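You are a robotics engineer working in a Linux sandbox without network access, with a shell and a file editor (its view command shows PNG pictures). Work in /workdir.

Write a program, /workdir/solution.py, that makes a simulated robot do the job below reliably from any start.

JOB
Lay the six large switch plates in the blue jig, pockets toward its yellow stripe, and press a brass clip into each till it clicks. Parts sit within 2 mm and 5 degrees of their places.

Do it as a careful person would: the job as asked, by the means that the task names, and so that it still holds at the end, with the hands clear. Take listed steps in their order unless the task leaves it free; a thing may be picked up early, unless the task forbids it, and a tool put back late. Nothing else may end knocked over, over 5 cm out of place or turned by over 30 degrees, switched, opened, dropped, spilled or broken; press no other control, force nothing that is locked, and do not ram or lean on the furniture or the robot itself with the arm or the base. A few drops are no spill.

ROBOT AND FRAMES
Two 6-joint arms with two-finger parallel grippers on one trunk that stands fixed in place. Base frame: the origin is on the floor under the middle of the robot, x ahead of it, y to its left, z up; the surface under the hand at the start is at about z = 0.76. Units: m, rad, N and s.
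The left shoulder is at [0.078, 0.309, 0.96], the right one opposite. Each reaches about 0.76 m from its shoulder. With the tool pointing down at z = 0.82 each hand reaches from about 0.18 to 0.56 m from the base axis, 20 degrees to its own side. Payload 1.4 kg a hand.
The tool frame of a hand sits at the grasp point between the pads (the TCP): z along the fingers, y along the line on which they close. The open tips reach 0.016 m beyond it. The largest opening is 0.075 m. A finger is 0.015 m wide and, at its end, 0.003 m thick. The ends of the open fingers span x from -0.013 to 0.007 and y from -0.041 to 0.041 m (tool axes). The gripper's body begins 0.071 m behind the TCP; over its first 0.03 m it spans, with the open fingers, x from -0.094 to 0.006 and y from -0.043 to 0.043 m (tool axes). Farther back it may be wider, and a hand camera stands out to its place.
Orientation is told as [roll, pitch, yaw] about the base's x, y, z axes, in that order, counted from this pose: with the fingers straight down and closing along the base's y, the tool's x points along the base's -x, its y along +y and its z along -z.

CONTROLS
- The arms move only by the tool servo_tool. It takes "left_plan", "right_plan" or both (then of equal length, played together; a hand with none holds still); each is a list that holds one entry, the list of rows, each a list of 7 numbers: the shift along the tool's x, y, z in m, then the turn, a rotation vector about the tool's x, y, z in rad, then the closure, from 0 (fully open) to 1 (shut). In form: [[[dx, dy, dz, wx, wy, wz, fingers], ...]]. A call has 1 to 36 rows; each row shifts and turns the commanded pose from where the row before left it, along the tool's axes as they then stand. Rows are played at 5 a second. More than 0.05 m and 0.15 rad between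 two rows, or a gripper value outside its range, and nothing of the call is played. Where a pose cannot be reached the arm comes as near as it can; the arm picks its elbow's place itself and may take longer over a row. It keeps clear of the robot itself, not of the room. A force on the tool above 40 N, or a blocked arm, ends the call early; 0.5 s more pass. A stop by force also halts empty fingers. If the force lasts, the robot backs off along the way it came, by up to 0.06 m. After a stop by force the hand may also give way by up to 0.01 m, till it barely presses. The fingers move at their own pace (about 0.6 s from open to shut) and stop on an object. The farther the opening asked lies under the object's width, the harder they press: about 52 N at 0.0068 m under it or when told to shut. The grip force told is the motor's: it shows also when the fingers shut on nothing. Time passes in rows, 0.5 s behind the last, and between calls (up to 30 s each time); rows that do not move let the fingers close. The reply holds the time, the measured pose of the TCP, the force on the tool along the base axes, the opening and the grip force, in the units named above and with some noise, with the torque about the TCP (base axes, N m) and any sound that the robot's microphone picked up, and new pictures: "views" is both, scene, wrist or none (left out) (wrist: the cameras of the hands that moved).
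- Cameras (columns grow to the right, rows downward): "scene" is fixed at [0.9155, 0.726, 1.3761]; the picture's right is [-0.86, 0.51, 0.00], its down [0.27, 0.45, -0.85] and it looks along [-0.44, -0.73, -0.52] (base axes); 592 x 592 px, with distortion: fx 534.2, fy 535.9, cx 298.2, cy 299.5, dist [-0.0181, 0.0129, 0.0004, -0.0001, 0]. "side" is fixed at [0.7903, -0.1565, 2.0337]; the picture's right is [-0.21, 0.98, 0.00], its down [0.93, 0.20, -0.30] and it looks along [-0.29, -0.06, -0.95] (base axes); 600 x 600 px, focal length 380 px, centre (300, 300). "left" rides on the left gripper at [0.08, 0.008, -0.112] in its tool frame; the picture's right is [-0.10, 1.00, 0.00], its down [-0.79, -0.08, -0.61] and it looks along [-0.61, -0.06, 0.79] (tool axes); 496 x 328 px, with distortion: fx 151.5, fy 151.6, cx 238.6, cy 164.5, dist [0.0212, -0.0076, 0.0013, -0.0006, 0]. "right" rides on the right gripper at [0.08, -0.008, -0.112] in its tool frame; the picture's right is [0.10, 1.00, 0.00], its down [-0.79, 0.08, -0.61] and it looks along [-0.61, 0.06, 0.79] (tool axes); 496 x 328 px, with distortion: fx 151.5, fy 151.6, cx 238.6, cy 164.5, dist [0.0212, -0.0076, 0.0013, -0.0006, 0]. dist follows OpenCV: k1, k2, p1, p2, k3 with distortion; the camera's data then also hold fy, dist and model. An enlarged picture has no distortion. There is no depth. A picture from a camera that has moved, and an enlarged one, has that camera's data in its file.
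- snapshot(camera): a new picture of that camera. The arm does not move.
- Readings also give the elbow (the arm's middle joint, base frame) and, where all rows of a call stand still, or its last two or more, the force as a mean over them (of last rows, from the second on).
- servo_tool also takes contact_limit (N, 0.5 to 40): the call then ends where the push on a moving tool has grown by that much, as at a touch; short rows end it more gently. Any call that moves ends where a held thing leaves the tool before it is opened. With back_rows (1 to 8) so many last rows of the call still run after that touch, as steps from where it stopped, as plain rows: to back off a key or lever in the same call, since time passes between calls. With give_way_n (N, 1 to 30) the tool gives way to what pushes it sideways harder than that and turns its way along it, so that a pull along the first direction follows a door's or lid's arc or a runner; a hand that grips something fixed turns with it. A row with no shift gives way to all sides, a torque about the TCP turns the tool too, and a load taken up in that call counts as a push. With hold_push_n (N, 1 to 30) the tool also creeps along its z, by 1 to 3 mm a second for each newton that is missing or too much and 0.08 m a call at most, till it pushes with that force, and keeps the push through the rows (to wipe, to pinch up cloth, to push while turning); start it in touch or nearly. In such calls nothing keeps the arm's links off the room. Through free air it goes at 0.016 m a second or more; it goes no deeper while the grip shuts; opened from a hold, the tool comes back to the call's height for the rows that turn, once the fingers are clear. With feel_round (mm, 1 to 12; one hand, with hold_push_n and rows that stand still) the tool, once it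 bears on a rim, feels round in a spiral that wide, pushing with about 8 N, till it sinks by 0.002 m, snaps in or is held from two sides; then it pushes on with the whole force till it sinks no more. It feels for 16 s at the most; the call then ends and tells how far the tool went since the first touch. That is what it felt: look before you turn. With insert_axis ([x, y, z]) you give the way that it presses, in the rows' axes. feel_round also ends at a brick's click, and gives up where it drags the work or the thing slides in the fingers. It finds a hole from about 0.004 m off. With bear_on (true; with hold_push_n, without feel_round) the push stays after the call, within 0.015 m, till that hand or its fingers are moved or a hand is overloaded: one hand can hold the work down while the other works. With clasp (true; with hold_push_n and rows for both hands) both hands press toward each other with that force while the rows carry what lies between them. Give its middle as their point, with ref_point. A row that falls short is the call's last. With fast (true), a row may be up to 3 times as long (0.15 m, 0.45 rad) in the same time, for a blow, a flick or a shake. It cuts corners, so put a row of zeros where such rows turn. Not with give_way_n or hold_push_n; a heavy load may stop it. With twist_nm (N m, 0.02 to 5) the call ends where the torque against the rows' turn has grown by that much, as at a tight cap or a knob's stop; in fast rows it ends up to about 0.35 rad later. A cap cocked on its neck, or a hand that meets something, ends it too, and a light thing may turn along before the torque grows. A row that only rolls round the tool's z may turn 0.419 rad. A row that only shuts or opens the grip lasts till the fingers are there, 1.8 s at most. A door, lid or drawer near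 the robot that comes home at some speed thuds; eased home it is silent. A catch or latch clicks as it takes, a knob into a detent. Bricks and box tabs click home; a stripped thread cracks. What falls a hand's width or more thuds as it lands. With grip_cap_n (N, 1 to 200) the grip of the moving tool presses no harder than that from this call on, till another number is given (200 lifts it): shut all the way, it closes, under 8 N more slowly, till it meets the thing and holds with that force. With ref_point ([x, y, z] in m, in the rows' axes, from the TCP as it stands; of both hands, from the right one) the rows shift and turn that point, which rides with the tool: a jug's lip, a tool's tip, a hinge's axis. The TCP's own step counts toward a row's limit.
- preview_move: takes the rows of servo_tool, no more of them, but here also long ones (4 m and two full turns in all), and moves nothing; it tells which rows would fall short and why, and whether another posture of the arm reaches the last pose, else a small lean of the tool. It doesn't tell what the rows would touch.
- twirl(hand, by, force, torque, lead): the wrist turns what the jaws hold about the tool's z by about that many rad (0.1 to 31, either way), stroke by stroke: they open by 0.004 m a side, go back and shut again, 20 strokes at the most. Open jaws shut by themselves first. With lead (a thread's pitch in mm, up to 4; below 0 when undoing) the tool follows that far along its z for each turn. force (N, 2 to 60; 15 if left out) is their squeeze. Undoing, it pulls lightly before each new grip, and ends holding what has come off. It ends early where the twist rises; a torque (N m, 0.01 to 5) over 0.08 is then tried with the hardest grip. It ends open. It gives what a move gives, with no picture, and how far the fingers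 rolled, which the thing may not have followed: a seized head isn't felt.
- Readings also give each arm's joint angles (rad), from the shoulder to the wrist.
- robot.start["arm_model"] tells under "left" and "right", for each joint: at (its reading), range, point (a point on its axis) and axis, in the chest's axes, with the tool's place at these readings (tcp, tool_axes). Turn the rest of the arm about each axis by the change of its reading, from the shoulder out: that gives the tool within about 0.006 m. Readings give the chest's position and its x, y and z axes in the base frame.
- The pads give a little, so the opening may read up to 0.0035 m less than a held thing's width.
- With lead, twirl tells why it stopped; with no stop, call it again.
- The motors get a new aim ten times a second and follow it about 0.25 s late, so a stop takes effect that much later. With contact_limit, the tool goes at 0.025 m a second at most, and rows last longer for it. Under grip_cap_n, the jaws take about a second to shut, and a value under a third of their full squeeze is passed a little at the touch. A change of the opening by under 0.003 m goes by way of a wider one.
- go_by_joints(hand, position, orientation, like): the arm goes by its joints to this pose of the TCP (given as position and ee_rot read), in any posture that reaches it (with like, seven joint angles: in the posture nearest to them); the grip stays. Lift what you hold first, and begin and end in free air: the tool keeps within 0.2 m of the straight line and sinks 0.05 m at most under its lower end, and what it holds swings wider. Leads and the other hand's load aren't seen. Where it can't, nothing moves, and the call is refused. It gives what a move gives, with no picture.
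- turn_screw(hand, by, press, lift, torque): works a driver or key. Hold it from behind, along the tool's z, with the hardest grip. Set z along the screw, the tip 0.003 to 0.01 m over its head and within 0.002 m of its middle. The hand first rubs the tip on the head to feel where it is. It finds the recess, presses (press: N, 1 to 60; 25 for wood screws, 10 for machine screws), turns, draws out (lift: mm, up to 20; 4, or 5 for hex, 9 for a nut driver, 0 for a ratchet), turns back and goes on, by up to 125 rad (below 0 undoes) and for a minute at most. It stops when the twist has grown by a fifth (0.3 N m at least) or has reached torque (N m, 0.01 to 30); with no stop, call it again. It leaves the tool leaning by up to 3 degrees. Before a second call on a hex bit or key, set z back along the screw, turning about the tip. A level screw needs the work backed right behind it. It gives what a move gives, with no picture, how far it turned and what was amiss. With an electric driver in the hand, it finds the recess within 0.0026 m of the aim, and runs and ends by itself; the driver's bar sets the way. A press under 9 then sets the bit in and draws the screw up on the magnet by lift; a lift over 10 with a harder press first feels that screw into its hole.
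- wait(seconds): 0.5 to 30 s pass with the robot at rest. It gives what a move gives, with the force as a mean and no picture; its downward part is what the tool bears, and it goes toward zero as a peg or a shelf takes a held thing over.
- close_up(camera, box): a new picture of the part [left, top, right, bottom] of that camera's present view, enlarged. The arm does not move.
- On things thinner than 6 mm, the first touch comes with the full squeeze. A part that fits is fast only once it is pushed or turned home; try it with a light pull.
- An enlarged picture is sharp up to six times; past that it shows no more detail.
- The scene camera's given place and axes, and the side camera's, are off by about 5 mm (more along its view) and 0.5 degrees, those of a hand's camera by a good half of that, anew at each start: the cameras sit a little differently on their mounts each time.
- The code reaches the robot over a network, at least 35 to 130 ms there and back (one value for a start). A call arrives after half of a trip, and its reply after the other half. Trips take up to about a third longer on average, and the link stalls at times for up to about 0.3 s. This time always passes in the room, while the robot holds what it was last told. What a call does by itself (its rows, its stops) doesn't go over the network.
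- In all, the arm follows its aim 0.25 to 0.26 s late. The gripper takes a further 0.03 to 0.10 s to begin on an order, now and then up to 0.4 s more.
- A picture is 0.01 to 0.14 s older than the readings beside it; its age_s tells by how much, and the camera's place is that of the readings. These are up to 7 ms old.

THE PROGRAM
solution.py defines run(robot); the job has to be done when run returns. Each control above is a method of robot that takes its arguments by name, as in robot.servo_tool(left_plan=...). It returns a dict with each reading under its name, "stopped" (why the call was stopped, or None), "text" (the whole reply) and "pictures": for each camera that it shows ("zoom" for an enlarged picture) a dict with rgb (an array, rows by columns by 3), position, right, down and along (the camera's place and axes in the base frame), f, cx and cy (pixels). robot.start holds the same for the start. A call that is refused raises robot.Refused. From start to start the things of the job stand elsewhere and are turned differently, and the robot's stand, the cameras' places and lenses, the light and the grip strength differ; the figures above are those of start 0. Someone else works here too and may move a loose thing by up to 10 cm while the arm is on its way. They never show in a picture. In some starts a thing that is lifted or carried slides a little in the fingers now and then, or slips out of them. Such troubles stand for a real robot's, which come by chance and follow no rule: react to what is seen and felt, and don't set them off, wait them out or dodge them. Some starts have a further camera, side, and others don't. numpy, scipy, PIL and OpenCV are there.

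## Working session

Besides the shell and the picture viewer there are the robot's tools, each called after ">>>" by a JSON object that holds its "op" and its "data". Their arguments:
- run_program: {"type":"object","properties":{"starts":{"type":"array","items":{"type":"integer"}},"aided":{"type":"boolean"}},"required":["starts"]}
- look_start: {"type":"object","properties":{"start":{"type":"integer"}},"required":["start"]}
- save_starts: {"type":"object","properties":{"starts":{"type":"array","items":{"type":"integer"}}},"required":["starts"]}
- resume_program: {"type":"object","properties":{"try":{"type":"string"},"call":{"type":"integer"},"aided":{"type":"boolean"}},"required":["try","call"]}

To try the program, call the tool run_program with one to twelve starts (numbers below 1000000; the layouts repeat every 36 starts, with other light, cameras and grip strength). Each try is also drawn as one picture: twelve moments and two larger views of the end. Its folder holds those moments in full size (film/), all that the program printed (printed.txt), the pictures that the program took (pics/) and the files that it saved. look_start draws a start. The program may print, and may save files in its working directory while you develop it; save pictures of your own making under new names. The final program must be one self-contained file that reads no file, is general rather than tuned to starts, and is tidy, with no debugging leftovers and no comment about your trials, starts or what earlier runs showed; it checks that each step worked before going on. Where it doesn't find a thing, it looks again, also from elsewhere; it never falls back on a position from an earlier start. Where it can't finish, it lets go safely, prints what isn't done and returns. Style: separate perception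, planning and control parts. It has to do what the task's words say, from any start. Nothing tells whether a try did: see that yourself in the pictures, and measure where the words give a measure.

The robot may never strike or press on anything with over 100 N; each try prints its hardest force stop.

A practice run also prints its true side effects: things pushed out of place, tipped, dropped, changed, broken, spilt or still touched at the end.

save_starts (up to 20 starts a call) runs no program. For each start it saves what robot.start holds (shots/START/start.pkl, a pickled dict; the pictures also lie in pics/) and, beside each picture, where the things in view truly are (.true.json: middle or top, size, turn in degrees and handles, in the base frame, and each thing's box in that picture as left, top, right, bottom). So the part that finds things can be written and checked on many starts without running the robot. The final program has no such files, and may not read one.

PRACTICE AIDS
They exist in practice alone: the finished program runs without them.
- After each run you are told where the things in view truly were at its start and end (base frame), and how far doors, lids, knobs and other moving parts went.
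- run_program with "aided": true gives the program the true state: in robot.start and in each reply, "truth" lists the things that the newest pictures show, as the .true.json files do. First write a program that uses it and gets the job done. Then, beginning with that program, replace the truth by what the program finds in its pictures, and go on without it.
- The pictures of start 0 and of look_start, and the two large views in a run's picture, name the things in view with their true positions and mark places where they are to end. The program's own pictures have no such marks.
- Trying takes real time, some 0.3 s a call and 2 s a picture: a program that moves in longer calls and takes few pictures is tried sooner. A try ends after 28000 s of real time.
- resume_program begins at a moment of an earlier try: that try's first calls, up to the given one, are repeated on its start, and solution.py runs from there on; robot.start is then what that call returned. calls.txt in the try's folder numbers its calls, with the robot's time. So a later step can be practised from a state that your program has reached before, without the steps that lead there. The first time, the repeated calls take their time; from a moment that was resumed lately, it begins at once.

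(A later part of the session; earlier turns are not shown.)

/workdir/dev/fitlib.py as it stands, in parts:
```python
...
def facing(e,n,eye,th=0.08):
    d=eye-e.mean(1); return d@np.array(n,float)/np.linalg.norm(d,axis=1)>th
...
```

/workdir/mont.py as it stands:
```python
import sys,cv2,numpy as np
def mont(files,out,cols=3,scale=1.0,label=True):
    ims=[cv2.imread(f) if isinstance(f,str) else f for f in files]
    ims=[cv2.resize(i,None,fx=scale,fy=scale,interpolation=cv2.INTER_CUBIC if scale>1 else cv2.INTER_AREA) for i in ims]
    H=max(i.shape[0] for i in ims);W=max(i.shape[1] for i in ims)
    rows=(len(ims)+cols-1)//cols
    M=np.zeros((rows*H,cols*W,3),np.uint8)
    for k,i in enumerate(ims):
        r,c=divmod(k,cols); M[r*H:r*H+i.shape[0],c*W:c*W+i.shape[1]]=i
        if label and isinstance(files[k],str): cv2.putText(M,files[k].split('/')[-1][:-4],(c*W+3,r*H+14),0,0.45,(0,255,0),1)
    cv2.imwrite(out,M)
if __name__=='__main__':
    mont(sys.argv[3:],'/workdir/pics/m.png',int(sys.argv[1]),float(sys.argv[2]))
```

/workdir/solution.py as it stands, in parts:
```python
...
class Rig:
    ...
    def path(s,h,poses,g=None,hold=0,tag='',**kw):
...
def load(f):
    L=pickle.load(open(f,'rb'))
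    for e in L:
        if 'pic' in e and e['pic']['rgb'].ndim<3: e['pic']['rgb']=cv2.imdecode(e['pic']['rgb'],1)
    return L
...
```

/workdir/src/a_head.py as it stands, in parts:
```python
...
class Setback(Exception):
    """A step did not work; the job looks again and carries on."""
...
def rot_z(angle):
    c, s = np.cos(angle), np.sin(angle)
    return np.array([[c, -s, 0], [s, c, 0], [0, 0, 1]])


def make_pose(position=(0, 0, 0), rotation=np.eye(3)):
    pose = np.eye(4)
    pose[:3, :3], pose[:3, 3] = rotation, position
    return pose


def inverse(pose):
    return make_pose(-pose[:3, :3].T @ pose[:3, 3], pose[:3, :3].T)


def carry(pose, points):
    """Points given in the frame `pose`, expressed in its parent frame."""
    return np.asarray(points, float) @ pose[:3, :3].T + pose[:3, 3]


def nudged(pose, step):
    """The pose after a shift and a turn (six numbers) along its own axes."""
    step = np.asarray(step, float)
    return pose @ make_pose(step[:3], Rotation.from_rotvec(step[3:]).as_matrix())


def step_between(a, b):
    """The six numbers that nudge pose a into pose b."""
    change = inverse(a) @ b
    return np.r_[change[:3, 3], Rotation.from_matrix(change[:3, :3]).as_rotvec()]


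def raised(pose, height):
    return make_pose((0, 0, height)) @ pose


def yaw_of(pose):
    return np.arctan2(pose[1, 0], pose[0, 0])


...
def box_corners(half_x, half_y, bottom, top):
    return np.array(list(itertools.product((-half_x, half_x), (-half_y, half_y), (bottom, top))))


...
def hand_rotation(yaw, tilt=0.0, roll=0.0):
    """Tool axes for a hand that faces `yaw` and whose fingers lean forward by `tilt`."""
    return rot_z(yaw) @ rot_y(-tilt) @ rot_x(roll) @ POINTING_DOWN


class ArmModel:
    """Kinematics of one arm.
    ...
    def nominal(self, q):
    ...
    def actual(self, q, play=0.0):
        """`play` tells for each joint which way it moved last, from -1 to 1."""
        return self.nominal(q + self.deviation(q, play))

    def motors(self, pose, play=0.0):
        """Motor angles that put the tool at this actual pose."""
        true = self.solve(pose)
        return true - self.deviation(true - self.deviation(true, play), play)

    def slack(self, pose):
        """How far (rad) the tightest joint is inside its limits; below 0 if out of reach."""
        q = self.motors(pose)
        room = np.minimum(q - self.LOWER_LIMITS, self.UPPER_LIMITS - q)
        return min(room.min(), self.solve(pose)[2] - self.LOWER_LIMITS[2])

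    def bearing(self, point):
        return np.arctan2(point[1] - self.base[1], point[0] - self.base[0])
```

```bash
cd /workdir/src
cat > b_see.py <<'E'


# ======================================================================
# Perception
# ======================================================================

def line_edges(start, end, pieces, trim, normal=(0, 0, 1), facing=0.0):
    """Pieces of an edge, given in mm, that shows where its face is turned to the camera.

    Each piece is a row of start, end, the face's normal and the least facing.
    """
    start, end = np.array(start, float), np.array(end, float)
    along = (end - start) / np.linalg.norm(end - start)
    stops = np.linspace(start + along * trim, end - along * trim, pieces + 1) * MM
    return [np.r_[a, b, normal, facing] for a, b in zip(stops, stops[1:])]


def rectangle_edges(x0, x1, half_y, z, pieces, trim, walls=0, facing=0.0, y=0.0):
    """Edges of a level rectangle; `walls` is 1 or -1 where they border outer or inner walls."""
    corners = [(x1, y - half_y, z), (x1, y + half_y, z), (x0, y + half_y, z), (x0, y - half_y, z)]
    outward = np.array([(1, 0, 0), (0, 1, 0), (-1, 0, 0), (0, -1, 0)])
    edges = []
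    for i in range(4):
        normal = walls * outward[i] if walls else (0, 0, 1)
        edges += line_edges(corners[i], corners[(i + 1) % 4], pieces[1 - i % 2], trim, normal, facing)
    return edges


@dataclass(eq=False)
class Kind:
    """A kind of part: its size, the turn that maps it on itself, and its edges."""
    name: str
    size: np.ndarray
    period: float
    seat_depth: float
    edges: np.ndarray

    @property
    def corners(self):
        return box_corners(self.size[0] / 2, self.size[1] / 2, 0, self.size[2])


def plate_edges():
    return np.array(rectangle_edges(-28, 28, 12.5, 10, (8, 4), 2)
                    + rectangle_edges(-27.5, 27.5, 12.3, 0, (8, 4), 2, walls=1, facing=0.15)
                    + rectangle_edges(-1.4, 20.7, 7.1, 10, (5, 4), 1))


def clip_edges():
    edges = rectangle_edges(5, 10.5, 6.5, 12, (2, 4), 0.6) + rectangle_edges(-10.5, -5, 6.5, 12, (2, 4), 0.6)
    edges += rectangle_edges(-10.5, 10.5, 6.5, 0, (6, 4), 1, walls=1, facing=0.1)
    for sx, sy in itertools.product((-1, 1), repeat=2):
        for normal in ((sx, 0, 0), (0, sy, 0)):
            edges += line_edges((sx * 10.5, sy * 6.5, 0), (sx * 10.5, sy * 6.5, 11), 2, 1, normal, 0.1)
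    return np.array(edges)


PLATE = Kind("plate", np.array([56, 25, 10]) * MM, 2 * np.pi, 4 * MM, plate_edges())
CLIP = Kind("clip", np.array([21, 13, 12]) * MM, np.pi, 5 * MM, clip_edges())
CLIP_IN_PLATE = make_pose((9.65 * MM, 0, PLATE.size[2] - CLIP.seat_depth))

SLOTS = range(6)
SLOT_PITCH = 42 * MM
JIG_SIZE = np.array([90, 275.2, 12]) * MM
JIG_CORNERS = box_corners(JIG_SIZE[0] / 2, JIG_SIZE[1] / 2, -JIG_SIZE[2], 0)
JIG_OUTLINE = rectangle_edges(-45, 45, 137.6, 0, (6, 24), 6) + rectangle_edges(31.8, 41.2, 120.5, 0, (1, 24), 1)


def slot_pose(slot):
    """Where a plate sits in the jig's frame."""
    return make_pose((0, (slot - 2.5) * SLOT_PITCH, -PLATE.seat_depth))


def jig_edges(empty_slots):
    edges = JIG_OUTLINE + rectangle_edges(-45, 45, 137.6, -12, (6, 24), 6, walls=1, facing=0.2)
    for slot in empty_slots:
        y = slot_pose(slot)[1, 3] / MM
        edges += rectangle_edges(-28.5, 28.5, 13.05, 0, (4, 2), 2, walls=-1, facing=0.3, y=y)
    return np.array(edges)


class Picture:
    """An enlarged picture, the pose it was taken from, and what the hand hides in it."""

    def __init__(self, shot, pose):
        self.rgb = np.ascontiguousarray(shot["rgb"])
        self.focal, self.centre = shot["f"], np.array([shot["cx"], shot["cy"]]) - 0.5
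        self.pose = pose
        self.soft = cv2.GaussianBlur(np.sqrt(self.rgb.astype(np.float32) / 255), (0, 0), 0.7)
        self.hidden = np.ones(self.rgb.shape[:2], np.uint8)
        self.hidden[2:-2, 2:-2] = 0

    def project(self, points):
        local = carry(inverse(self.pose), points)
        return local[..., :2] / np.maximum(local[..., 2:], 1e-3) * self.focal + self.centre

    def silhouette(self, solids, margin):
        """Mask of some convex solids, each given by its corners, widened by `margin` pixels."""
        mask = np.zeros_like(self.hidden)
        for corners in solids:
            hull = cv2.convexHull(np.round(self.project(corners).clip(-1e4, 1e4)).astype(np.int32))
            cv2.fillConvexPoly(mask, hull, 1)
            cv2.polylines(mask, [hull], True, 1, 2 * int(margin) + 1)
        return mask

    def hide_hand(self, tool, opening, doubt):
        solids = [box_corners(0.05, 0.08, -0.09, -0.058) + (-0.04, 0, 0)]
        for side in (-1, 1):
            for pair in zip(FINGER_SECTIONS, FINGER_SECTIONS[1:]):
                solids.append([(x, side * (opening / 2 + y), z) for z, thickness, back in pair
                               for x in (TIP_FRONT, back) for y in (0, thickness)])
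        self.hidden |= self.silhouette([carry(tool, solid) for solid in solids], 2 + doubt * self.focal / 0.14)

    def sample(self, image, pixels, outside=0):
        pixels = pixels.astype(np.float32)
        return cv2.remap(image, pixels[..., 0], pixels[..., 1], cv2.INTER_LINEAR, borderValue=outside)

    def colour_masks(self):
        """Where the picture is jig blue and where it is yellow."""
        hue, saturation, value = cv2.split(cv2.cvtColor(cv2.GaussianBlur(self.rgb, (0, 0), 1), cv2.COLOR_RGB2HSV))
        blue = (hue > 92) & (hue < 125) & (saturation > 70) & (value > 50)
        yellow = (hue > 17) & (hue < 36) & (saturation > 70) & (value > 130)
        return np.dstack([blue, yellow]).astype(np.float32)


@dataclass
class Fit:
    """A fitted pose, the share of its edges that was confirmed, and how many were in view."""
    pose: np.ndarray
    score: float
    seen: int


def find_edges(image, hidden, ends, reach):
    """For each projected piece of edge: the nearest clear image edge, its normal and weight."""
    along = ends[:, 1] - ends[:, 0]
    normal = along[:, ::-1] * (1, -1) / (np.linalg.norm(along, axis=1, keepdims=True) + 1e-9)
    radius = int(2 * reach + 2)
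    steps = np.arange(-radius - 1, radius + 2)
    stations = ends[:, None, 0] + along[:, None] * ((np.arange(7) + 0.5) / 7)[:, None]
    grid = (stations[:, :, None] + normal[:, None, None] * steps[:, None]).reshape(-1, len(steps), 2)
    grid = grid.astype(np.float32)
    profile = cv2.remap(image, grid[..., 0], grid[..., 1], cv2.INTER_LINEAR, borderMode=cv2.BORDER_REPLICATE)
    profile = profile.reshape(len(ends), 7, len(steps), -1).mean(1)
    covered = cv2.remap(hidden, grid[..., 0], grid[..., 1], cv2.INTER_NEAREST, borderValue=1)
    covered = covered.reshape(len(ends), 7, -1).any(1)[:, 1:-1]
    slope, steps = np.linalg.norm(profile[:, 2:] - profile[:, :-2], axis=2), steps[1:-1]
    peak = np.zeros(slope.shape, bool)
    peak[:, 1:-1] = (slope[:, 1:-1] >= slope[:, 2:]) & (slope[:, 1:-1] > slope[:, :-2])
    peak &= ~covered
    best = np.argmax(peak * np.sqrt(slope) * np.exp(-0.5 * (steps / reach) ** 2), 1).clip(1, len(steps) - 2)
    rows = np.arange(len(ends))
    before, at, after = (slope[rows, best + i] for i in (-1, 0, 1))
    offset = steps[best] + np.clip(0.5 * (before - after) / (before - 2 * at + after - 1e-9), -0.5, 0.5)
    in_view = ~covered[:, radius]
    weight = np.clip(at / 0.03, 0, 1) ** 2 * peak[rows, best] * in_view
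    return ends.mean(1) + normal * offset[:, None], normal, weight, in_view


def fit_edges(picture, edges, start, spread, reaches, prior=None, image=None, covers=()):
    """Align a model's edges with the picture, held to `prior` by six standard deviations."""
    image = picture.soft if image is None else image
    prior = start if prior is None else prior
    hidden = picture.hidden | picture.silhouette(covers, 3)
    view, stiffness, pose = inverse(picture.pose), np.asarray(spread, float) ** -2, start
    for reach in reaches:
        middles = (edges[:, :3] + edges[:, 3:6]) / 2
        sight = carry(inverse(pose), picture.pose[:3, 3]) - middles
        shown = (sight * edges[:, 6:9]).sum(1) > edges[:, 9] * np.linalg.norm(sight, axis=1)
        if not shown.any():
            return Fit(pose, 0.0, 0)
        middles = middles[shown]
        ends = picture.project(carry(pose, edges[shown, :6].reshape(-1, 2, 3)))
        target, normal, weight, in_view = find_edges(image, hidden, ends, reach)
        scale = max(reach / 2.5, 0.5)
        for _ in range(4):
            local = carry(view @ pose, middles)
            miss = ((picture.project(carry(pose, middles)) - target) * normal).sum(1)
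            pull = np.c_[normal, -(normal * local[:, :2]).sum(1) / local[:, 2]] * picture.focal / local[:, 2:]
            pull = pull @ (view @ pose)[:3, :3]
            jacobian = np.c_[pull, np.cross(middles, pull)]
            weighted = jacobian.T * weight / (scale ** 2 + miss ** 2) / 4
            pose = nudged(pose, -np.linalg.solve(weighted @ jacobian + np.diag(stiffness),
                                                 weighted @ miss + stiffness * step_between(prior, pose)))
    confirmed = (np.sqrt(weight) * (np.abs(miss) < 1.0)).sum()
    return Fit(pose, confirmed / max(in_view.sum(), 1), int(in_view.sum()))


class Overhead:
    """A square of a level plane as seen in a picture; rows run along x, columns along y."""

    def __init__(self, picture, centre, half, z, cell):
        self.picture, self.z, self.cell = picture, z, cell
        count = 2 * int(half / cell) + 1
        self.origin = np.asarray(centre[:2]) - (count // 2) * cell
        rows, columns = np.mgrid[:count, :count] * cell
        self.points = np.dstack([rows + self.origin[0], columns + self.origin[1], np.full(rows.shape, z)])
        self.pixels = picture.project(self.points)
        self.valid = picture.sample(picture.hidden.astype(np.float32), self.pixels, 1) < 0.01

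    def warp(self, image):
        return self.picture.sample(image, self.pixels)

    def edge_field(self):
        """Direction of the edges as a doubled angle, near 1 in length where they are clear."""
        image = cv2.GaussianBlur(self.warp(self.picture.soft), (0, 0), 0.8)
        dx, dy = cv2.Sobel(image, -1, 0, 1) / 8, cv2.Sobel(image, -1, 1, 0) / 8
        xx, xy, yy = (dx * dx).sum(2), (dx * dy).sum(2), (dy * dy).sum(2)
        valid = cv2.erode(self.valid.astype(np.uint8), np.ones((5, 5), np.uint8)) > 0
        noise = max(0.005, 3 * np.sqrt(np.median((xx + yy)[valid]))) if valid.any() else 1.0
        field_ = np.dstack([xx - yy, 2 * xy]) * (valid / (xx + yy + noise ** 2))[..., None]
        return cv2.GaussianBlur(field_.astype(np.float32), (0, 0), 0.8)

    def search(self, features, stencil, yaws, spacing, count):
        """The best `count` matches of a stencil as (score, x, y, yaw), `spacing` apart."""
        best = np.full(features.shape[:2], -np.inf, np.float32)
        best_yaw = np.zeros(features.shape[:2])
        for yaw in yaws:
            template = stencil(yaw, self.cell).astype(np.float32)
            pad = len(template) // 2
            score = cv2.matchTemplate(np.pad(features, ((pad, pad), (pad, pad), (0, 0))), template, cv2.TM_CCORR)
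            best_yaw[score > best] = yaw
            best = np.maximum(best, score)
        found = []
        for _ in range(count):
            row, column = np.unravel_index(best.argmax(), best.shape)
            found.append((best[row, column], *self.points[row, column, :2], best_yaw[row, column]))
            cv2.circle(best, (int(column), int(row)), int(spacing / self.cell), -1.0, -1)
        return found


def jig_stencil(yaw, cell):
    half = int(0.165 / cell)
    x, y, _ = np.moveaxis(np.dstack([*(np.mgrid[-half:half + 1, -half:half + 1] * cell),
                                     np.zeros((2 * half + 1,) * 2)]) @ rot_z(yaw), 2, 0)
    body = (abs(x) < JIG_SIZE[0] / 2) & (abs(y) < JIG_SIZE[1] / 2)
    stripe = (abs(x - 0.0365) < 0.008) & (abs(y) < 0.12)
    around = (abs(x) < JIG_SIZE[0] / 2 + 0.02) & (abs(y) < JIG_SIZE[1] / 2 + 0.02) & ~body
    return np.dstack([(body & ~stripe) * 1.0 - around, 3.0 * stripe]) / body.sum()


def outline_stencil(kind):
    """Stencil of the edges on a part's top face."""
    top = kind.edges[kind.edges[:, 8] == 1]

    def stencil(yaw, cell):
        half = int(np.hypot(*kind.size[:2]) / 2 / cell) + 2
        starts, ends = top[:, :3] @ rot_z(yaw).T, top[:, 3:6] @ rot_z(yaw).T
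        doubled = 2 * np.arctan2(*(ends - starts)[:, 1::-1].T) + np.pi
        template = np.zeros((2 * half + 1, 2 * half + 1, 2))
        for share in (np.arange(6) + 0.5) / 6:
            cells = np.round((starts + share * (ends - starts))[:, :2] / cell).astype(int) + half
            np.add.at(template, tuple(cells.T), np.c_[np.cos(doubled), np.sin(doubled)])
        return template / (6 * len(top))
    return stencil


def fit_jig(picture, guess, empty_slots=SLOTS, covers=(), rough=False):
    spread = np.r_[[0.03] * 3, [0.1] * 3]
    if rough:
        masks = cv2.GaussianBlur(picture.colour_masks(), (0, 0), 1.5)
        guess = fit_edges(picture, np.array(JIG_OUTLINE), guess, spread, (20, 14, 10, 7, 5, 3), image=masks).pose
    return fit_edges(picture, jig_edges(empty_slots), guess, spread, (5, 3, 2, 1.5, 1.2), covers=covers)


def find_jig(picture):
    """The jig, found by its colours anywhere before the robot, or None."""
    z = TABLE_Z + JIG_SIZE[2]
    overhead = Overhead(picture, (0.45, 0), 0.4, z, 4 * MM)
    features = overhead.warp(picture.colour_masks()) * overhead.valid[..., None]
    (score, x, y, yaw), = overhead.search(features, jig_stencil, np.arange(0, 360, 4) * DEG, 0, 1)
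    if score < 0.4:
        return None
    fit = fit_jig(picture, make_pose((x, y, z), rot_z(yaw)), rough=True)
    return fit if fit.score > 0.6 and fit.seen > 70 else None


def find_fingertips(picture):
    """Pixels of the two fingertips, left one first, or None where they do not stand out."""
    value = cv2.GaussianBlur(picture.rgb.max(2).astype(np.float32), (0, 0), 1)
    finger, ground = np.percentile(value[len(value) // 2:], 8), np.median(value[:len(value) // 4])
    dark = cv2.morphologyEx((value < (finger + ground) / 2).astype(np.uint8), cv2.MORPH_OPEN, np.ones((3, 3)))
    _, labels, stats, _ = cv2.connectedComponentsWithStats(dark)
    fingers = sorted(set(labels[-1]) - {0}, key=lambda label: -stats[label, cv2.CC_STAT_AREA])[:2]
    if len(fingers) < 2 or ground < 1.4 * finger:
        return None
    tips = []
    for label in fingers:
        top = stats[label, cv2.CC_STAT_TOP]
        tips.append((np.nonzero(labels[top:top + 4] == label)[1].mean(), top - 0.5))
    return np.array(sorted(tips))


def fingertip_points(opening):
    """The points of the tool that `find_fingertips` sees."""
    return np.array([(TIP_FRONT, side * (opening / 2 + 1.3 * MM), TIP_Z) for side in (-1, 1)])


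class Calibration:
    """Fits both arm models and the jig's place to views of the jig and of the fingertips."""

    def __init__(self, models):
        self.models = models
        self.jig_views = {model: [] for model in models}
        self.tip_views = {model: [] for model in models}
        self.jig = None

    def add_jig(self, model, q, play, picture, pose):
        self.jig_views[model].append((q, play, inverse(picture.pose) @ pose))
        if self.jig is None:
            self.jig = make_pose((*pose[:2, 3], TABLE_Z + JIG_SIZE[2]), rot_z(yaw_of(pose)))

    def add_tips(self, model, opening, picture, pixels):
        self.tip_views[model].append((opening, (pixels - picture.centre) / picture.focal))

    def misses(self, model, jig):
        """How far the model misses each of its views, in standard deviations."""
        mount, misses = model.mount, []
        for q, play, seen in self.jig_views[model]:
            miss = step_between(jig, model.actual(q, play) @ mount @ seen)
            misses.append(miss / (0.4 * MM, 0.4 * MM, 0.5 * MM, 0.002, 0.004, 0.0015))
        for opening, rays in self.tip_views[model]:
            local = carry(inverse(mount), fingertip_points(opening))
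            misses.append((local[:, :2] / local[:, 2:] - rays).ravel() / 0.001)
        return misses

    def solve(self, models):
        count = len(ArmModel.TYPICAL)
        start = self.jig

        def residuals(x):
            self.jig = nudged(start, (x[0] * 0.01, x[1] * 0.01, 0, 0, 0, x[2] * 0.02))
            terms = [x[3:]]
            for model, errors in zip(models, x[3:].reshape(-1, count)):
                model.errors = ArmModel.TYPICAL + errors * ArmModel.SPREAD
                terms += [miss / (1 + (miss / 3) ** 2) ** 0.25 for miss in self.misses(model, self.jig)]
            return np.concatenate(terms)

        x = np.concatenate([np.zeros(3)] + [(m.errors - ArmModel.TYPICAL) / ArmModel.SPREAD for m in models])
        residuals(least_squares(residuals, x, max_nfev=25, ftol=1e-4).x)
E
cat > d_ctl.py <<'E'


# ======================================================================
# Control of one arm
# ======================================================================

def read_pose(position, angles):
    return make_pose(position, Rotation.from_euler("xyz", angles).as_matrix() @ POINTING_DOWN)


def camera_pose(shot):
    axes = np.column_stack([shot["right"], shot["down"], shot["along"]])
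    return make_pose(shot["position"], Rotation.from_matrix(axes).as_matrix())


def between(a, b, step, turn):
    """Poses on the straight way from a to b, ending with b."""
    change = step_between(a, b)
    count = int(np.ceil(max(np.linalg.norm(change[:3]) / step, np.linalg.norm(change[3:]) / turn, 1e-6)))
    return [nudged(a, change * (i + 1) / count) for i in range(count)]


class Arm:
    """One arm with its hand and camera.  Poses are actual ones unless called nominal."""

    # How far friction makes each joint trail its aim.
    LAG = np.array([3.7, 15.5, 10.0, 10.0, 9.5, 6.8]) * 1e-3
    MOST_ROWS = 36

    def __init__(self, robot, name):
        self.robot, self.name = robot, name
        self.side = 1 if name == "left" else -1
        self.lens = robot.start["pictures"][name]
        self.aim = read_pose(robot.start[name + "_position"], robot.start[name + "_ee_rot"])
        self.model = ArmModel(self.side, inverse(self.aim) @ camera_pose(self.lens))
        self.q, self.play = self.model.solve(self.aim), np.zeros(6)
        self.opening, self.closure = robot.start[name + "_opening"], 0.0
        self.mount_doubt = 8 * MM

    @property
    def pose(self):
        return self.model.actual(self.q, self.play)

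    def read(self, reply):
        q = self.model.solve(read_pose(reply[self.name + "_position"], reply[self.name + "_ee_rot"]))
        self.play = np.clip(self.play + (q - self.q) / 0.004, -1, 1)
        self.q, self.opening = q, reply[self.name + "_opening"]

    def look(self, points, margin=0.0):
        """An enlarged picture that shows these points with some margin round them."""
        camera = self.pose @ self.model.mount
        local = carry(inverse(camera), points)
        depth = np.maximum(local[:, 2:], 0.02)
        pixels = local[:, :2] / depth * self.lens["f"] + (self.lens["cx"], self.lens["cy"])
        border = margin / depth * self.lens["f"]
        frame = np.array(self.lens["rgb"].shape[1::-1], float)
        low, high = (pixels - border).min(0).clip(0, frame), (pixels + border).max(0).clip(0, frame)
        size = frame * np.clip(((high - low) / frame).max(), 1 / 6, 0.9)
        corner = np.clip((low + high - size) / 2, 0, frame - size)
        shot = self.robot.close_up(camera=self.name, box=[*map(float, corner), *map(float, corner + size)])
        picture = Picture(shot["pictures"]["zoom"], camera)
        picture.hide_hand(self.pose, self.opening, self.mount_doubt)
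        return picture

    def play_rows(self, aims, rest=0, **options):
        """Send the motors through nominal poses, then rest for some rows; gives the last reply."""
        steps, last = [], self.aim
        for aim in aims:
            for pose in between(last, aim, 0.048, 0.145):
                steps.append(step_between(last, pose))
                last = pose
        rows = [[*map(float, step), float(self.closure)] for step in steps + [np.zeros(6)] * rest]
        for first in range(0, len(rows), self.MOST_ROWS):
            options[self.name + "_plan"] = [rows[first:first + self.MOST_ROWS]]
            reply = self.robot.servo_tool(**options)
            self.read(reply)
            if reply["stopped"] or "out of reach" in reply["text"]:
                self.aim = self.model.nominal(self.q)
                raise Setback(f"the {self.name} arm stopped: {reply['stopped'] or 'out of reach'}")
        self.aim = last
        return reply

    def follow(self, joints, rest=1, **options):
        """Go through these motor angles, aiming ahead of each joint by its lag."""
        aims, at = [], self.q
        for q in joints:
            aims.append(self.model.nominal(q + self.LAG * np.clip((q - at) / 0.003, -1, 1)))
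            at = np.clip(at, q - 0.003, q + 0.003)
        return self.play_rows(aims, rest, **options)

    def swing(self, q):
        """Go by the joints, for long moves high above the table."""
        count = int(np.abs(q - self.q) @ (12, 12, 9, 7, 7, 6)) + 1
        self.follow([self.q + (q - self.q) * (i + 1) / count for i in range(count)])

    def travel(self, *poses, step=0.03, rest=1):
        """Go along straight lines through these poses."""
        way, last = [], self.pose
        for pose in poses:
            way += between(last, pose, step, 0.12)
            last = pose
        self.follow([self.model.motors(pose) for pose in way], rest)

    def set_opening(self, opening, rest=2):
        self.closure = float(np.clip(1 - opening / FULL_OPENING, 0, 1))
        self.play_rows([], rest)

    def settle(self, target, tolerance, tries=8):
        """Work the sticking joints until the fingertips are within `tolerance` of the target.

        The tolerance is six numbers: along the base axes and about them.
        """
        tip = make_pose((0, 0, TIP_Z))
        push = np.ones(6)
        for attempt in range(tries + 1):
            miss = self.miss(self.pose @ tip, target @ tip) / tolerance
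            if np.abs(miss).max() < 1 or attempt == tries:
                break
            here = self.model.actual(self.q) @ tip
            jacobian = np.column_stack([self.miss(here, self.model.actual(self.q + 1e-4 * axis) @ tip) / 1e-4
                                        for axis in np.eye(6)]) / np.asarray(tolerance)[:, None]
            change = self.fewest_joints(jacobian, miss)
            before = self.q
            self.play_rows([self.model.nominal(self.q + change + self.LAG * np.sign(change) * push)], rest=1)
            stuck = (change != 0) & (np.abs(self.q - before) < 0.001)
            push = np.where(stuck, push + 0.2, 1.0)
            DBG('settle', name=self.name, change=change, moved=self.q - before, miss=miss * tolerance, push=push)
        return np.abs(miss).max()

    @staticmethod
    def miss(pose, target):
        return np.r_[target[:3, 3] - pose[:3, 3], Rotation.from_matrix(target[:3, :3] @ pose[:3, :3].T).as_rotvec()]

    def fewest_joints(self, jacobian, miss):
        """The joint change that best removes the miss, given that every joint moved adds scatter."""
        scatter = ((jacobian * np.array([2, 4, 3.5, 3, 2.5, 2.5]) * 1e-3) ** 2).sum(0)
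        best, best_cost = np.zeros(6), np.inf
        for chosen in itertools.product((False, True), repeat=6):
            chosen = np.array(chosen)
            if chosen.any():
                change = np.zeros(6)
                change[chosen] = np.linalg.lstsq(jacobian[:, chosen], miss, rcond=None)[0]
                cost = ((miss - jacobian @ change) ** 2).sum() + 0.3 * scatter[chosen].sum()
                if cost < best_cost:
                    best, best_cost = change, cost
        return best
E
cat > c_plan.py <<'E'


# ======================================================================
# Planning
# ======================================================================

def park_joints(side):
    return np.array([0.75 * side, 0.1, 0.0, -0.15, 0.0, 0.0])


def view_pose(model, point, yaw, tilt, span, angle=18 * DEG, roll=0.0):
    """Tool pose whose camera is `span` from a point and sees it `angle` off the tool's z.

    The fingertips are 30 degrees off; points at smaller angles are clear of them.
    """
    rotation = hand_rotation(yaw, tilt, roll)
    sight = rotation @ (-np.sin(angle), 0, np.cos(angle))
    return make_pose(np.asarray(point) - span * sight - rotation @ model.mount[:3, 3], rotation)


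def lowest_point(model, tool):
    """Height above the table of the fingertips or the camera, whichever is lower."""
    tip, camera = carry(tool, [(0, 0, TIP_Z), model.mount[:3, 3]])[:, 2]
    return min(tip, camera - 0.02) - TABLE_Z


def plan_view(model, point, span, tilt=0.0, turn=0.0, roll=0.0, clearance=0.04):
    """A pose that views the point much as asked and that the arm reaches, or None."""
    for more_span, more_tilt in itertools.product((0, 0.04, 0.08, 0.14, 0.2), np.arange(0, 45, 5) * DEG):
        if tilt + more_tilt < 42 * DEG:
            pose = view_pose(model, point, model.bearing(point) + turn, tilt + more_tilt, span + more_span, roll=roll)
            out = np.hypot(*(pose[:2, 3] - model.base[:2]))
            if model.slack(pose) > 0.05 and lowest_point(model, pose) > clearance and out > 0.2 and pose[0, 3] > 0.24:
                return pose
    return None
E
cat > /workdir/build.py <<'E'
import sys,re
parts=['a_head','b_see','c_plan','d_ctl','e_job']
src=''.join(open(f'/workdir/src/{p}.py').read() for p in parts)
if len(sys.argv)>1 and sys.argv[1]=='final':
    src=''.join(l for l in src.splitlines(True) if 'DBG(' not in l)
else:
    src+=open('/workdir/src/z_debug.py').read()
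    for a in sys.argv[1:]: src+=open(f'/workdir/src/{a}.py').read()
open('/workdir/solution.py','w').write(src); compile(src,'s','exec')
E
cat > e_job.py <<'E'


# ======================================================================
# The job
# ======================================================================

class Job:
    # Views for calibration: place along the jig toward the arm's side, span, tilt, turn, roll.
    CALIBRATION_VIEWS = ((0.04, 0.30, 0, 0.5, 0.0), (0.05, 0.25, 0, -0.6, 0.15), (0.0, 0.26, 0.5, 0.0, 0.0),
                         (-0.08, 0.25, 0.6, 0.3, 0.0), (-0.03, 0.24, 0.1, 0.9, -0.2), (0.05, 0.22, 0, 1.4, 0.0),
                         (0.06, 0.21, 0, 0.6, 0.0))

    def __init__(self, robot):
        self.robot = robot
        self.arms = [Arm(robot, "left"), Arm(robot, "right")]
        self.calibration = Calibration([arm.model for arm in self.arms])

    @property
    def jig(self):
        return self.calibration.jig

    def park(self, arm):
        if np.abs(arm.q - park_joints(arm.side)).max() > 0.1:
            self.rise(arm, 0.08)
            arm.swing(park_joints(arm.side))

    def use(self, arm):
        """Clear the work space for one arm."""
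        for other in self.arms:
            if other is not arm:
                self.park(other)

    def rise(self, arm, clearance):
        """Lift the hand, drawing it in where the arm is stretched."""
        lack = clearance - lowest_point(arm.model, arm.pose)
        if lack > 5 * MM:
            arm.travel(plan_lift(arm.model, arm.pose, lack), rest=0)

    def fly(self, arm, pose):
        """Take the empty hand to a pose above the things on the table."""
        self.use(arm)
        q = arm.model.motors(pose)
        for clearance in (0.035, 0.06, 0.09, 0.12):
            self.rise(arm, clearance)
            way = [arm.model.actual(arm.q + (q - arm.q) * share) for share in np.linspace(0.1, 0.9, 9)]
            if min(lowest_point(arm.model, step) for step in way) > 0.03:
                break
        arm.swing(q)

    def view_jig(self, arm, first):
        picture = arm.look(carry(self.jig, JIG_CORNERS), 0.06 if first else 0.015)
        fit = fit_jig(picture, self.jig, rough=True)
        DBG('jig', picture=picture, fit=fit, edges=jig_edges(SLOTS))
        if fit.score > 0.65 and fit.seen > 60:
            self.calibration.add_jig(arm.model, arm.q, arm.play, picture, fit.pose)
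            self.calibration.solve([arm.model])

    def find_jig(self, arm):
        for x, y in ((0.42, 0.0), (0.42, 0.12), (0.42, -0.12), (0.55, 0.0), (0.34, 0.0)):
            point = np.array([x, y, TABLE_Z])
            pose = plan_view(arm.model, point, 0.34, turn=0.3 * arm.side, clearance=0.12)
            if pose is not None:
                self.fly(arm, pose)
                picture = arm.look([point], 0.22)
                fit = find_jig(picture)
                DBG('findjig', picture=picture, fit=fit, edges=jig_edges(SLOTS))
                if fit:
                    self.calibration.add_jig(arm.model, arm.q, arm.play, picture, fit.pose)
                    return
        raise Setback("the jig is not to be seen")

    def view_fingertips(self, arm):
        """Look at the fingertips against the bare table before the jig."""
        for back, aside in ((0.11, 0.1), (0.11, 0.2), (0.0, 0.25), (-0.12, 0.15)):
            spot = carry(self.jig, (-back, aside * arm.side, 0))
            pose = make_pose(spot + (-0.04, 0, 0.09), hand_rotation(0))
            if arm.model.slack(pose) < 0.05:
                continue
            self.fly(arm, pose)
            views = []
            for opening in (0.02, 0.062):
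                arm.set_opening(opening, rest=4)
                picture = arm.look(carry(arm.pose, fingertip_points(arm.opening)), 0.012)
                pixels = find_fingertips(picture)
                DBG('tips', picture=picture, pixels=pixels, opening=arm.opening, name=arm.name)
                if pixels is not None:
                    views.append((arm.opening, picture, pixels))
            if len(views) == 2:
                for view in views:
                    self.calibration.add_tips(arm.model, *view)
                self.calibration.solve([arm.model])
                if np.abs(self.calibration.misses(arm.model, self.jig)[-2:]).max() < 4:
                    arm.mount_doubt = 0.6 * MM
                    return
                self.calibration.tip_views[arm.model].clear()
        raise Setback(f"the {arm.name} camera does not show its fingertips")

    def calibrate(self):
        for arm in self.arms:
            self.find_jig(arm)
            self.calibration.solve([arm.model])
            self.view_fingertips(arm)
            for along, span, tilt, turn, roll in self.CALIBRATION_VIEWS:
                point = carry(self.jig, (0, along * arm.side, 0))
                pose = plan_view(arm.model, point, span, tilt, turn * arm.side, roll * arm.side)
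                if pose is not None:
                    self.fly(arm, pose)
                    self.view_jig(arm, len(self.calibration.jig_views[arm.model]) < 3)
            DBG('arm', name=arm.name)
        self.calibration.solve([arm.model for arm in self.arms])
E
cat >> c_plan.py <<'E'


def plan_lift(model, pose, height):
    """The pose `height` higher, drawn in toward the shoulder as far as the arm needs."""
    inward = rot_z(model.bearing(pose[:3, 3])) @ (-1, 0, 0)
    options = [make_pose(inward * pull) @ raised(pose, height) for pull in np.arange(0, 0.1, 0.002)]
    return next((option for option in options if model.slack(option) > 0), max(options, key=model.slack))
E
cat > z_debug.py <<'E'


# ---- development harness (never part of the final file)
import pickle, traceback, time
np.set_printoptions(precision=3, suppress=True, linewidth=200)
LOG = []
STATE = dict(t=0.0, calls=0, truth=None)
def DBG(tag, **kw):
    e = dict(tag=tag, t=STATE['t'], call=STATE['calls'])
    for k, v in kw.items():
        if isinstance(v, Picture):
            v = dict(png=cv2.imencode('.jpg', v.rgb, [cv2.IMWRITE_JPEG_QUALITY, 97])[1], f=v.focal, centre=v.centre, pose=v.pose, hidden=cv2.imencode('.png', v.hidden)[1])
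        elif isinstance(v, Fit): v = dict(vars(v))
        elif isinstance(v, Kind): v = v.name
        elif isinstance(v, np.ndarray): v = v.astype(np.float32) if v.size > 100 else v.copy()
        e[k] = v
    LOG.append(e)
class Proxy:
    def __init__(s, robot): s._r = robot; s.start = robot.start; s.Refused = robot.Refused; STATE['truth'] = robot.start.get('truth')
    def __getattr__(s, n):
        f = getattr(s._r, n)
        def g(**kw):
            r = f(**kw); STATE['calls'] += 1; STATE['t'] = r.get('t', STATE['t'])
            LOG.append(dict(tag='call', n=n, t=STATE['t'], call=STATE['calls'], kw=kw, r={k: v for k, v in r.items() if k != 'pictures'}))
            return r
        return g
def guarded(body):
    def run(robot):
        t0 = time.process_time()
        try: body(Proxy(robot))
        except Exception: print(traceback.format_exc()[-900:])
        finally:
            pickle.dump(LOG, open('log.pkl', 'wb')); print('t %.0f calls %d cpu %.0f' % (STATE['t'], STATE['calls'], time.process_time() - t0))
    return run
if 'run' in globals(): run = guarded(run)
E
cat > x1.py <<'E'

def body(robot):
    job = Job(robot); job.calibrate(); c = job.calibration
    print('jig', job.jig[:3, 3], yaw_of(job.jig))
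    for a in job.arms:
        m = c.misses(a.model, job.jig); print(a.name, len(m), [round(abs(x).max(), 1) for x in m], (a.model.errors * 1e3).round(0))
    DBG('cal', jig=job.jig, errors=[a.model.errors for a in job.arms], views=[c.jig_views[a.model] for a in job.arms], tips=[c.tip_views[a.model] for a in job.arms], mounts=[a.model.stated_mount for a in job.arms])
    for a in job.arms[::-1]:
        for x, y, yaw in ((-0.11, 0.05, 0), (0.0, 0.1, 0), (0.12, 0.0, 0), (0.12, 0.15, 0), (0.12, 0.3, 0), (0.12, 0.43, 0), (0.27, 0.05, 0), (0.27, 0.22, 0), (0.27, 0.42, 0), (-0.05, 0.27, 0)):
            p = carry(job.jig, (x, y * a.side, 0)); pose = plan_view(a.model, p, 0.30, clearance=0.07)
            if pose is not None:
                job.fly(a, pose); DBG('survey', picture=a.look([p], 0.09), name=a.name, point=p)
        rng = np.random.default_rng(1)
        for k in range(6):
            p = job.jig @ make_pose((0, 0.1 * a.side, 0.03) + rng.normal(0, 0.004, 3) * (1, 3, 0.3), hand_rotation(0))
            if k == 0: job.fly(a, raised(p, 0.04))
            a.travel(raised(p, 0.02)); a.travel(p, step=0.01); n = STATE['calls']; m0 = a.miss(a.pose, p)
            e = a.settle(p, np.array([0.4, 0.4, 1, 12, 12, 5]) * 1e-3, 12); DBG('settled', e=e, n=STATE['calls'] - n, m0=m0)
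    r = robot.preview_move(left_plan=[[[0, 0, 0, 0, 0, 0, 0]]]); print(r['text'])
    r = robot.preview_move(left_plan=[[[0.25, 0, 0, 0, 0, 0, 0]]]); print(r['text'])
    q = a.q; t = raised(a.aim, 0.03); r = robot.go_by_joints(hand='left', position=t[:3, 3].tolist(), orientation=Rotation.from_matrix(t[:3, :3] @ POINTING_DOWN).as_euler('xyz').tolist()); a.read(r); print(r['text'][:300], (a.model.solve(t) - a.q) * 1e3, (a.q - q) * 1e3)
run = guarded(body)
E
cd ..; python3 build.py x1; cat > dev/lib.py <<'E'
import sys,pickle,glob; sys.path.insert(0,'/workdir')
from mont import mont
for p in ['a_head','b_see','c_plan','d_ctl','e_job']: exec(open(f'/workdir/src/{p}.py').read())
np.set_printoptions(precision=3,suppress=True,linewidth=200)
def DBG(*a,**k): pass
def log(run): return pickle.load(open(glob.glob(f'/workdir/runs/{run}/log.pkl')[0],'rb'))
def pic(d):
    p=Picture(dict(rgb=cv2.imdecode(d['png'],1),f=d['f'],cx=d['centre'][0]+.5,cy=d['centre'][1]+.5),d['pose']); p.hidden=cv2.imdecode(d['hidden'],0); return p
def draw(p,items=(),k=1,text=''):
    im=cv2.resize(p.rgb[...,::-1],None,fx=k,fy=k,interpolation=cv2.INTER_CUBIC)
    cs,_=cv2.findContours(cv2.resize(p.hidden,None,fx=k,fy=k),cv2.RETR_LIST,cv2.CHAIN_APPROX_NONE); cv2.drawContours(im,cs,-1,(0,160,0),1)
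    for edges,pose in items:
        mid=(edges[:,:3]+edges[:,3:6])/2; s=carry(inverse(pose),p.pose[:3,3])-mid; sh=(s*edges[:,6:9]).sum(1)>edges[:,9]*np.linalg.norm(s,axis=1)
        for a,b in p.project(carry(pose,edges[sh,:6].reshape(-1,2,3))):
            cv2.line(im,tuple((((a*.7+b*.3+.5)*k-.5)*16).astype(int)),tuple((((a*.3+b*.7+.5)*k-.5)*16).astype(int)),(0,0,255),1,cv2.LINE_AA,4)
    cv2.putText(im,text,(4,14),0,0.45,(0,0,0),3);cv2.putText(im,text,(4,14),0,0.45,(0,255,255),1)
    return im
TR=pickle.load(open('/workdir/dev/truth.pkl','rb'))
E
cat > /tmp/v.py <<'E'
exec(open('/workdir/dev/lib.py').read())
import time
st=pickle.load(open('shots/2/start.pkl','rb'))
class R: start=st
for n in('left','right'):
    a=Arm(R,n); print(a.q, a.model.mount[:3,3])
    for jy in(-0.1,0.1):
      jig=make_pose((0.395,jy,0.772))
      for along, span, tilt, turn, roll in Job.CALIBRATION_VIEWS:
        p=plan_view(a.model,carry(jig,(0,along*a.side,0)),span,tilt,turn*a.side,roll*a.side)
        if n=='left': print(None if p is None else (p[:3,3],a.model.motors(p)))
L=pickle.load(open('runs/009_start2/log.pkl','rb'))
for e in L:
    if e['tag'] in('survey','fing') and 'pic' in e and 'dist' not in e['pic']:
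        c=e['pic']; c['rgb']=cv2.imdecode(c['rgb'],1); p=Picture(c,camera_pose(c)); t=time.time()
        if e['tag']=='survey': f=find_jig(p); print(f and (f.pose[:3,3],f.score,f.seen),time.time()-t)
        else: print(e['r'][e['cam']+'_opening'],np.ravel(find_fingertips(p)))
E
python3 /tmp/v.py
```

```text
[ 0.399  0.106  0.17  -0.259  0.018 -0.397] [ 0.079  0.008 -0.111]
(array([ 0.351, -0.054,  0.941]), array([-0.866,  0.799, -0.744, -0.22 ,  0.09 ,  0.538]))
(array([ 0.369, -0.056,  0.896]), array([-0.945,  0.994, -0.898, -0.179,  0.136, -0.466]))
(array([ 0.346, -0.054,  0.891]), array([-0.893,  0.454,  0.07 , -1.046,  0.009,  0.017]))
(array([ 0.335, -0.143,  0.877]), array([-1.058,  0.664, -0.18 , -1.071,  0.221,  0.333]))
(array([ 0.379, -0.114,  0.887]), array([-0.855,  0.931, -0.751, -0.473,  0.004,  0.827]))
(array([ 0.409, -0.05 ,  0.87 ]), array([-0.702,  1.076, -0.959, -0.131, -0.001,  1.295]))
(array([ 0.4  , -0.049,  0.861]), array([-0.766,  1.087, -0.96 , -0.217,  0.047,  0.571]))
(array([0.382, 0.131, 0.946]), array([-0.427,  0.505, -0.261, -0.254, -0.   ,  0.481]))
(array([0.373, 0.134, 0.896]), array([-0.601,  0.437,  0.05 , -0.56 ,  0.138, -0.424]))
(array([0.334, 0.127, 0.891]), array([-0.566, -0.018,  0.664, -1.163,  0.014,  0.025]))
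(array([0.328, 0.04 , 0.877]), array([-0.838,  0.142,  0.579, -1.295,  0.245,  0.372]))
(array([0.384, 0.083, 0.888]), array([-0.48 ,  0.412,  0.116, -0.754, -0.074,  0.776]))
(array([0.408, 0.155, 0.87 ]), array([-0.284,  0.501,  0.052, -0.564, -0.001,  1.263]))
(array([0.411, 0.155, 0.86 ]), array([-0.332,  0.619, -0.097, -0.533, -0.   ,  0.537]))
[ 0.256  0.194  0.054 -0.261  0.011 -0.254] [ 0.081 -0.007 -0.111]
0.0751 [  6.491 176.5   460.5    -0.5  ]
0.0532 [ 68.   170.5  399.25 140.5 ]
0.03 [134.512 164.5   330.233 147.5  ]
0.0111 [189.744 159.5   273.711 152.5  ]
0.0004 [None]
None 3.1516964435577393
None 2.27109432220459
None 2.3968241214752197
0.0751 [ 21.439 141.5   482.14  180.5  ]
0.053 [ 88.13 147.5  419.14 175.5 ]
0.0299 [156.686 152.5   237.455  82.5  ]
0.0107 [213.643 157.5   297.489 164.5  ]
0.0 [None]
None 2.1169328689575195
(array([ 0.448, -0.087,  0.776]), np.float64(0.9402985074626866), 134) 2.267592191696167
None 2.0526702404022217
```

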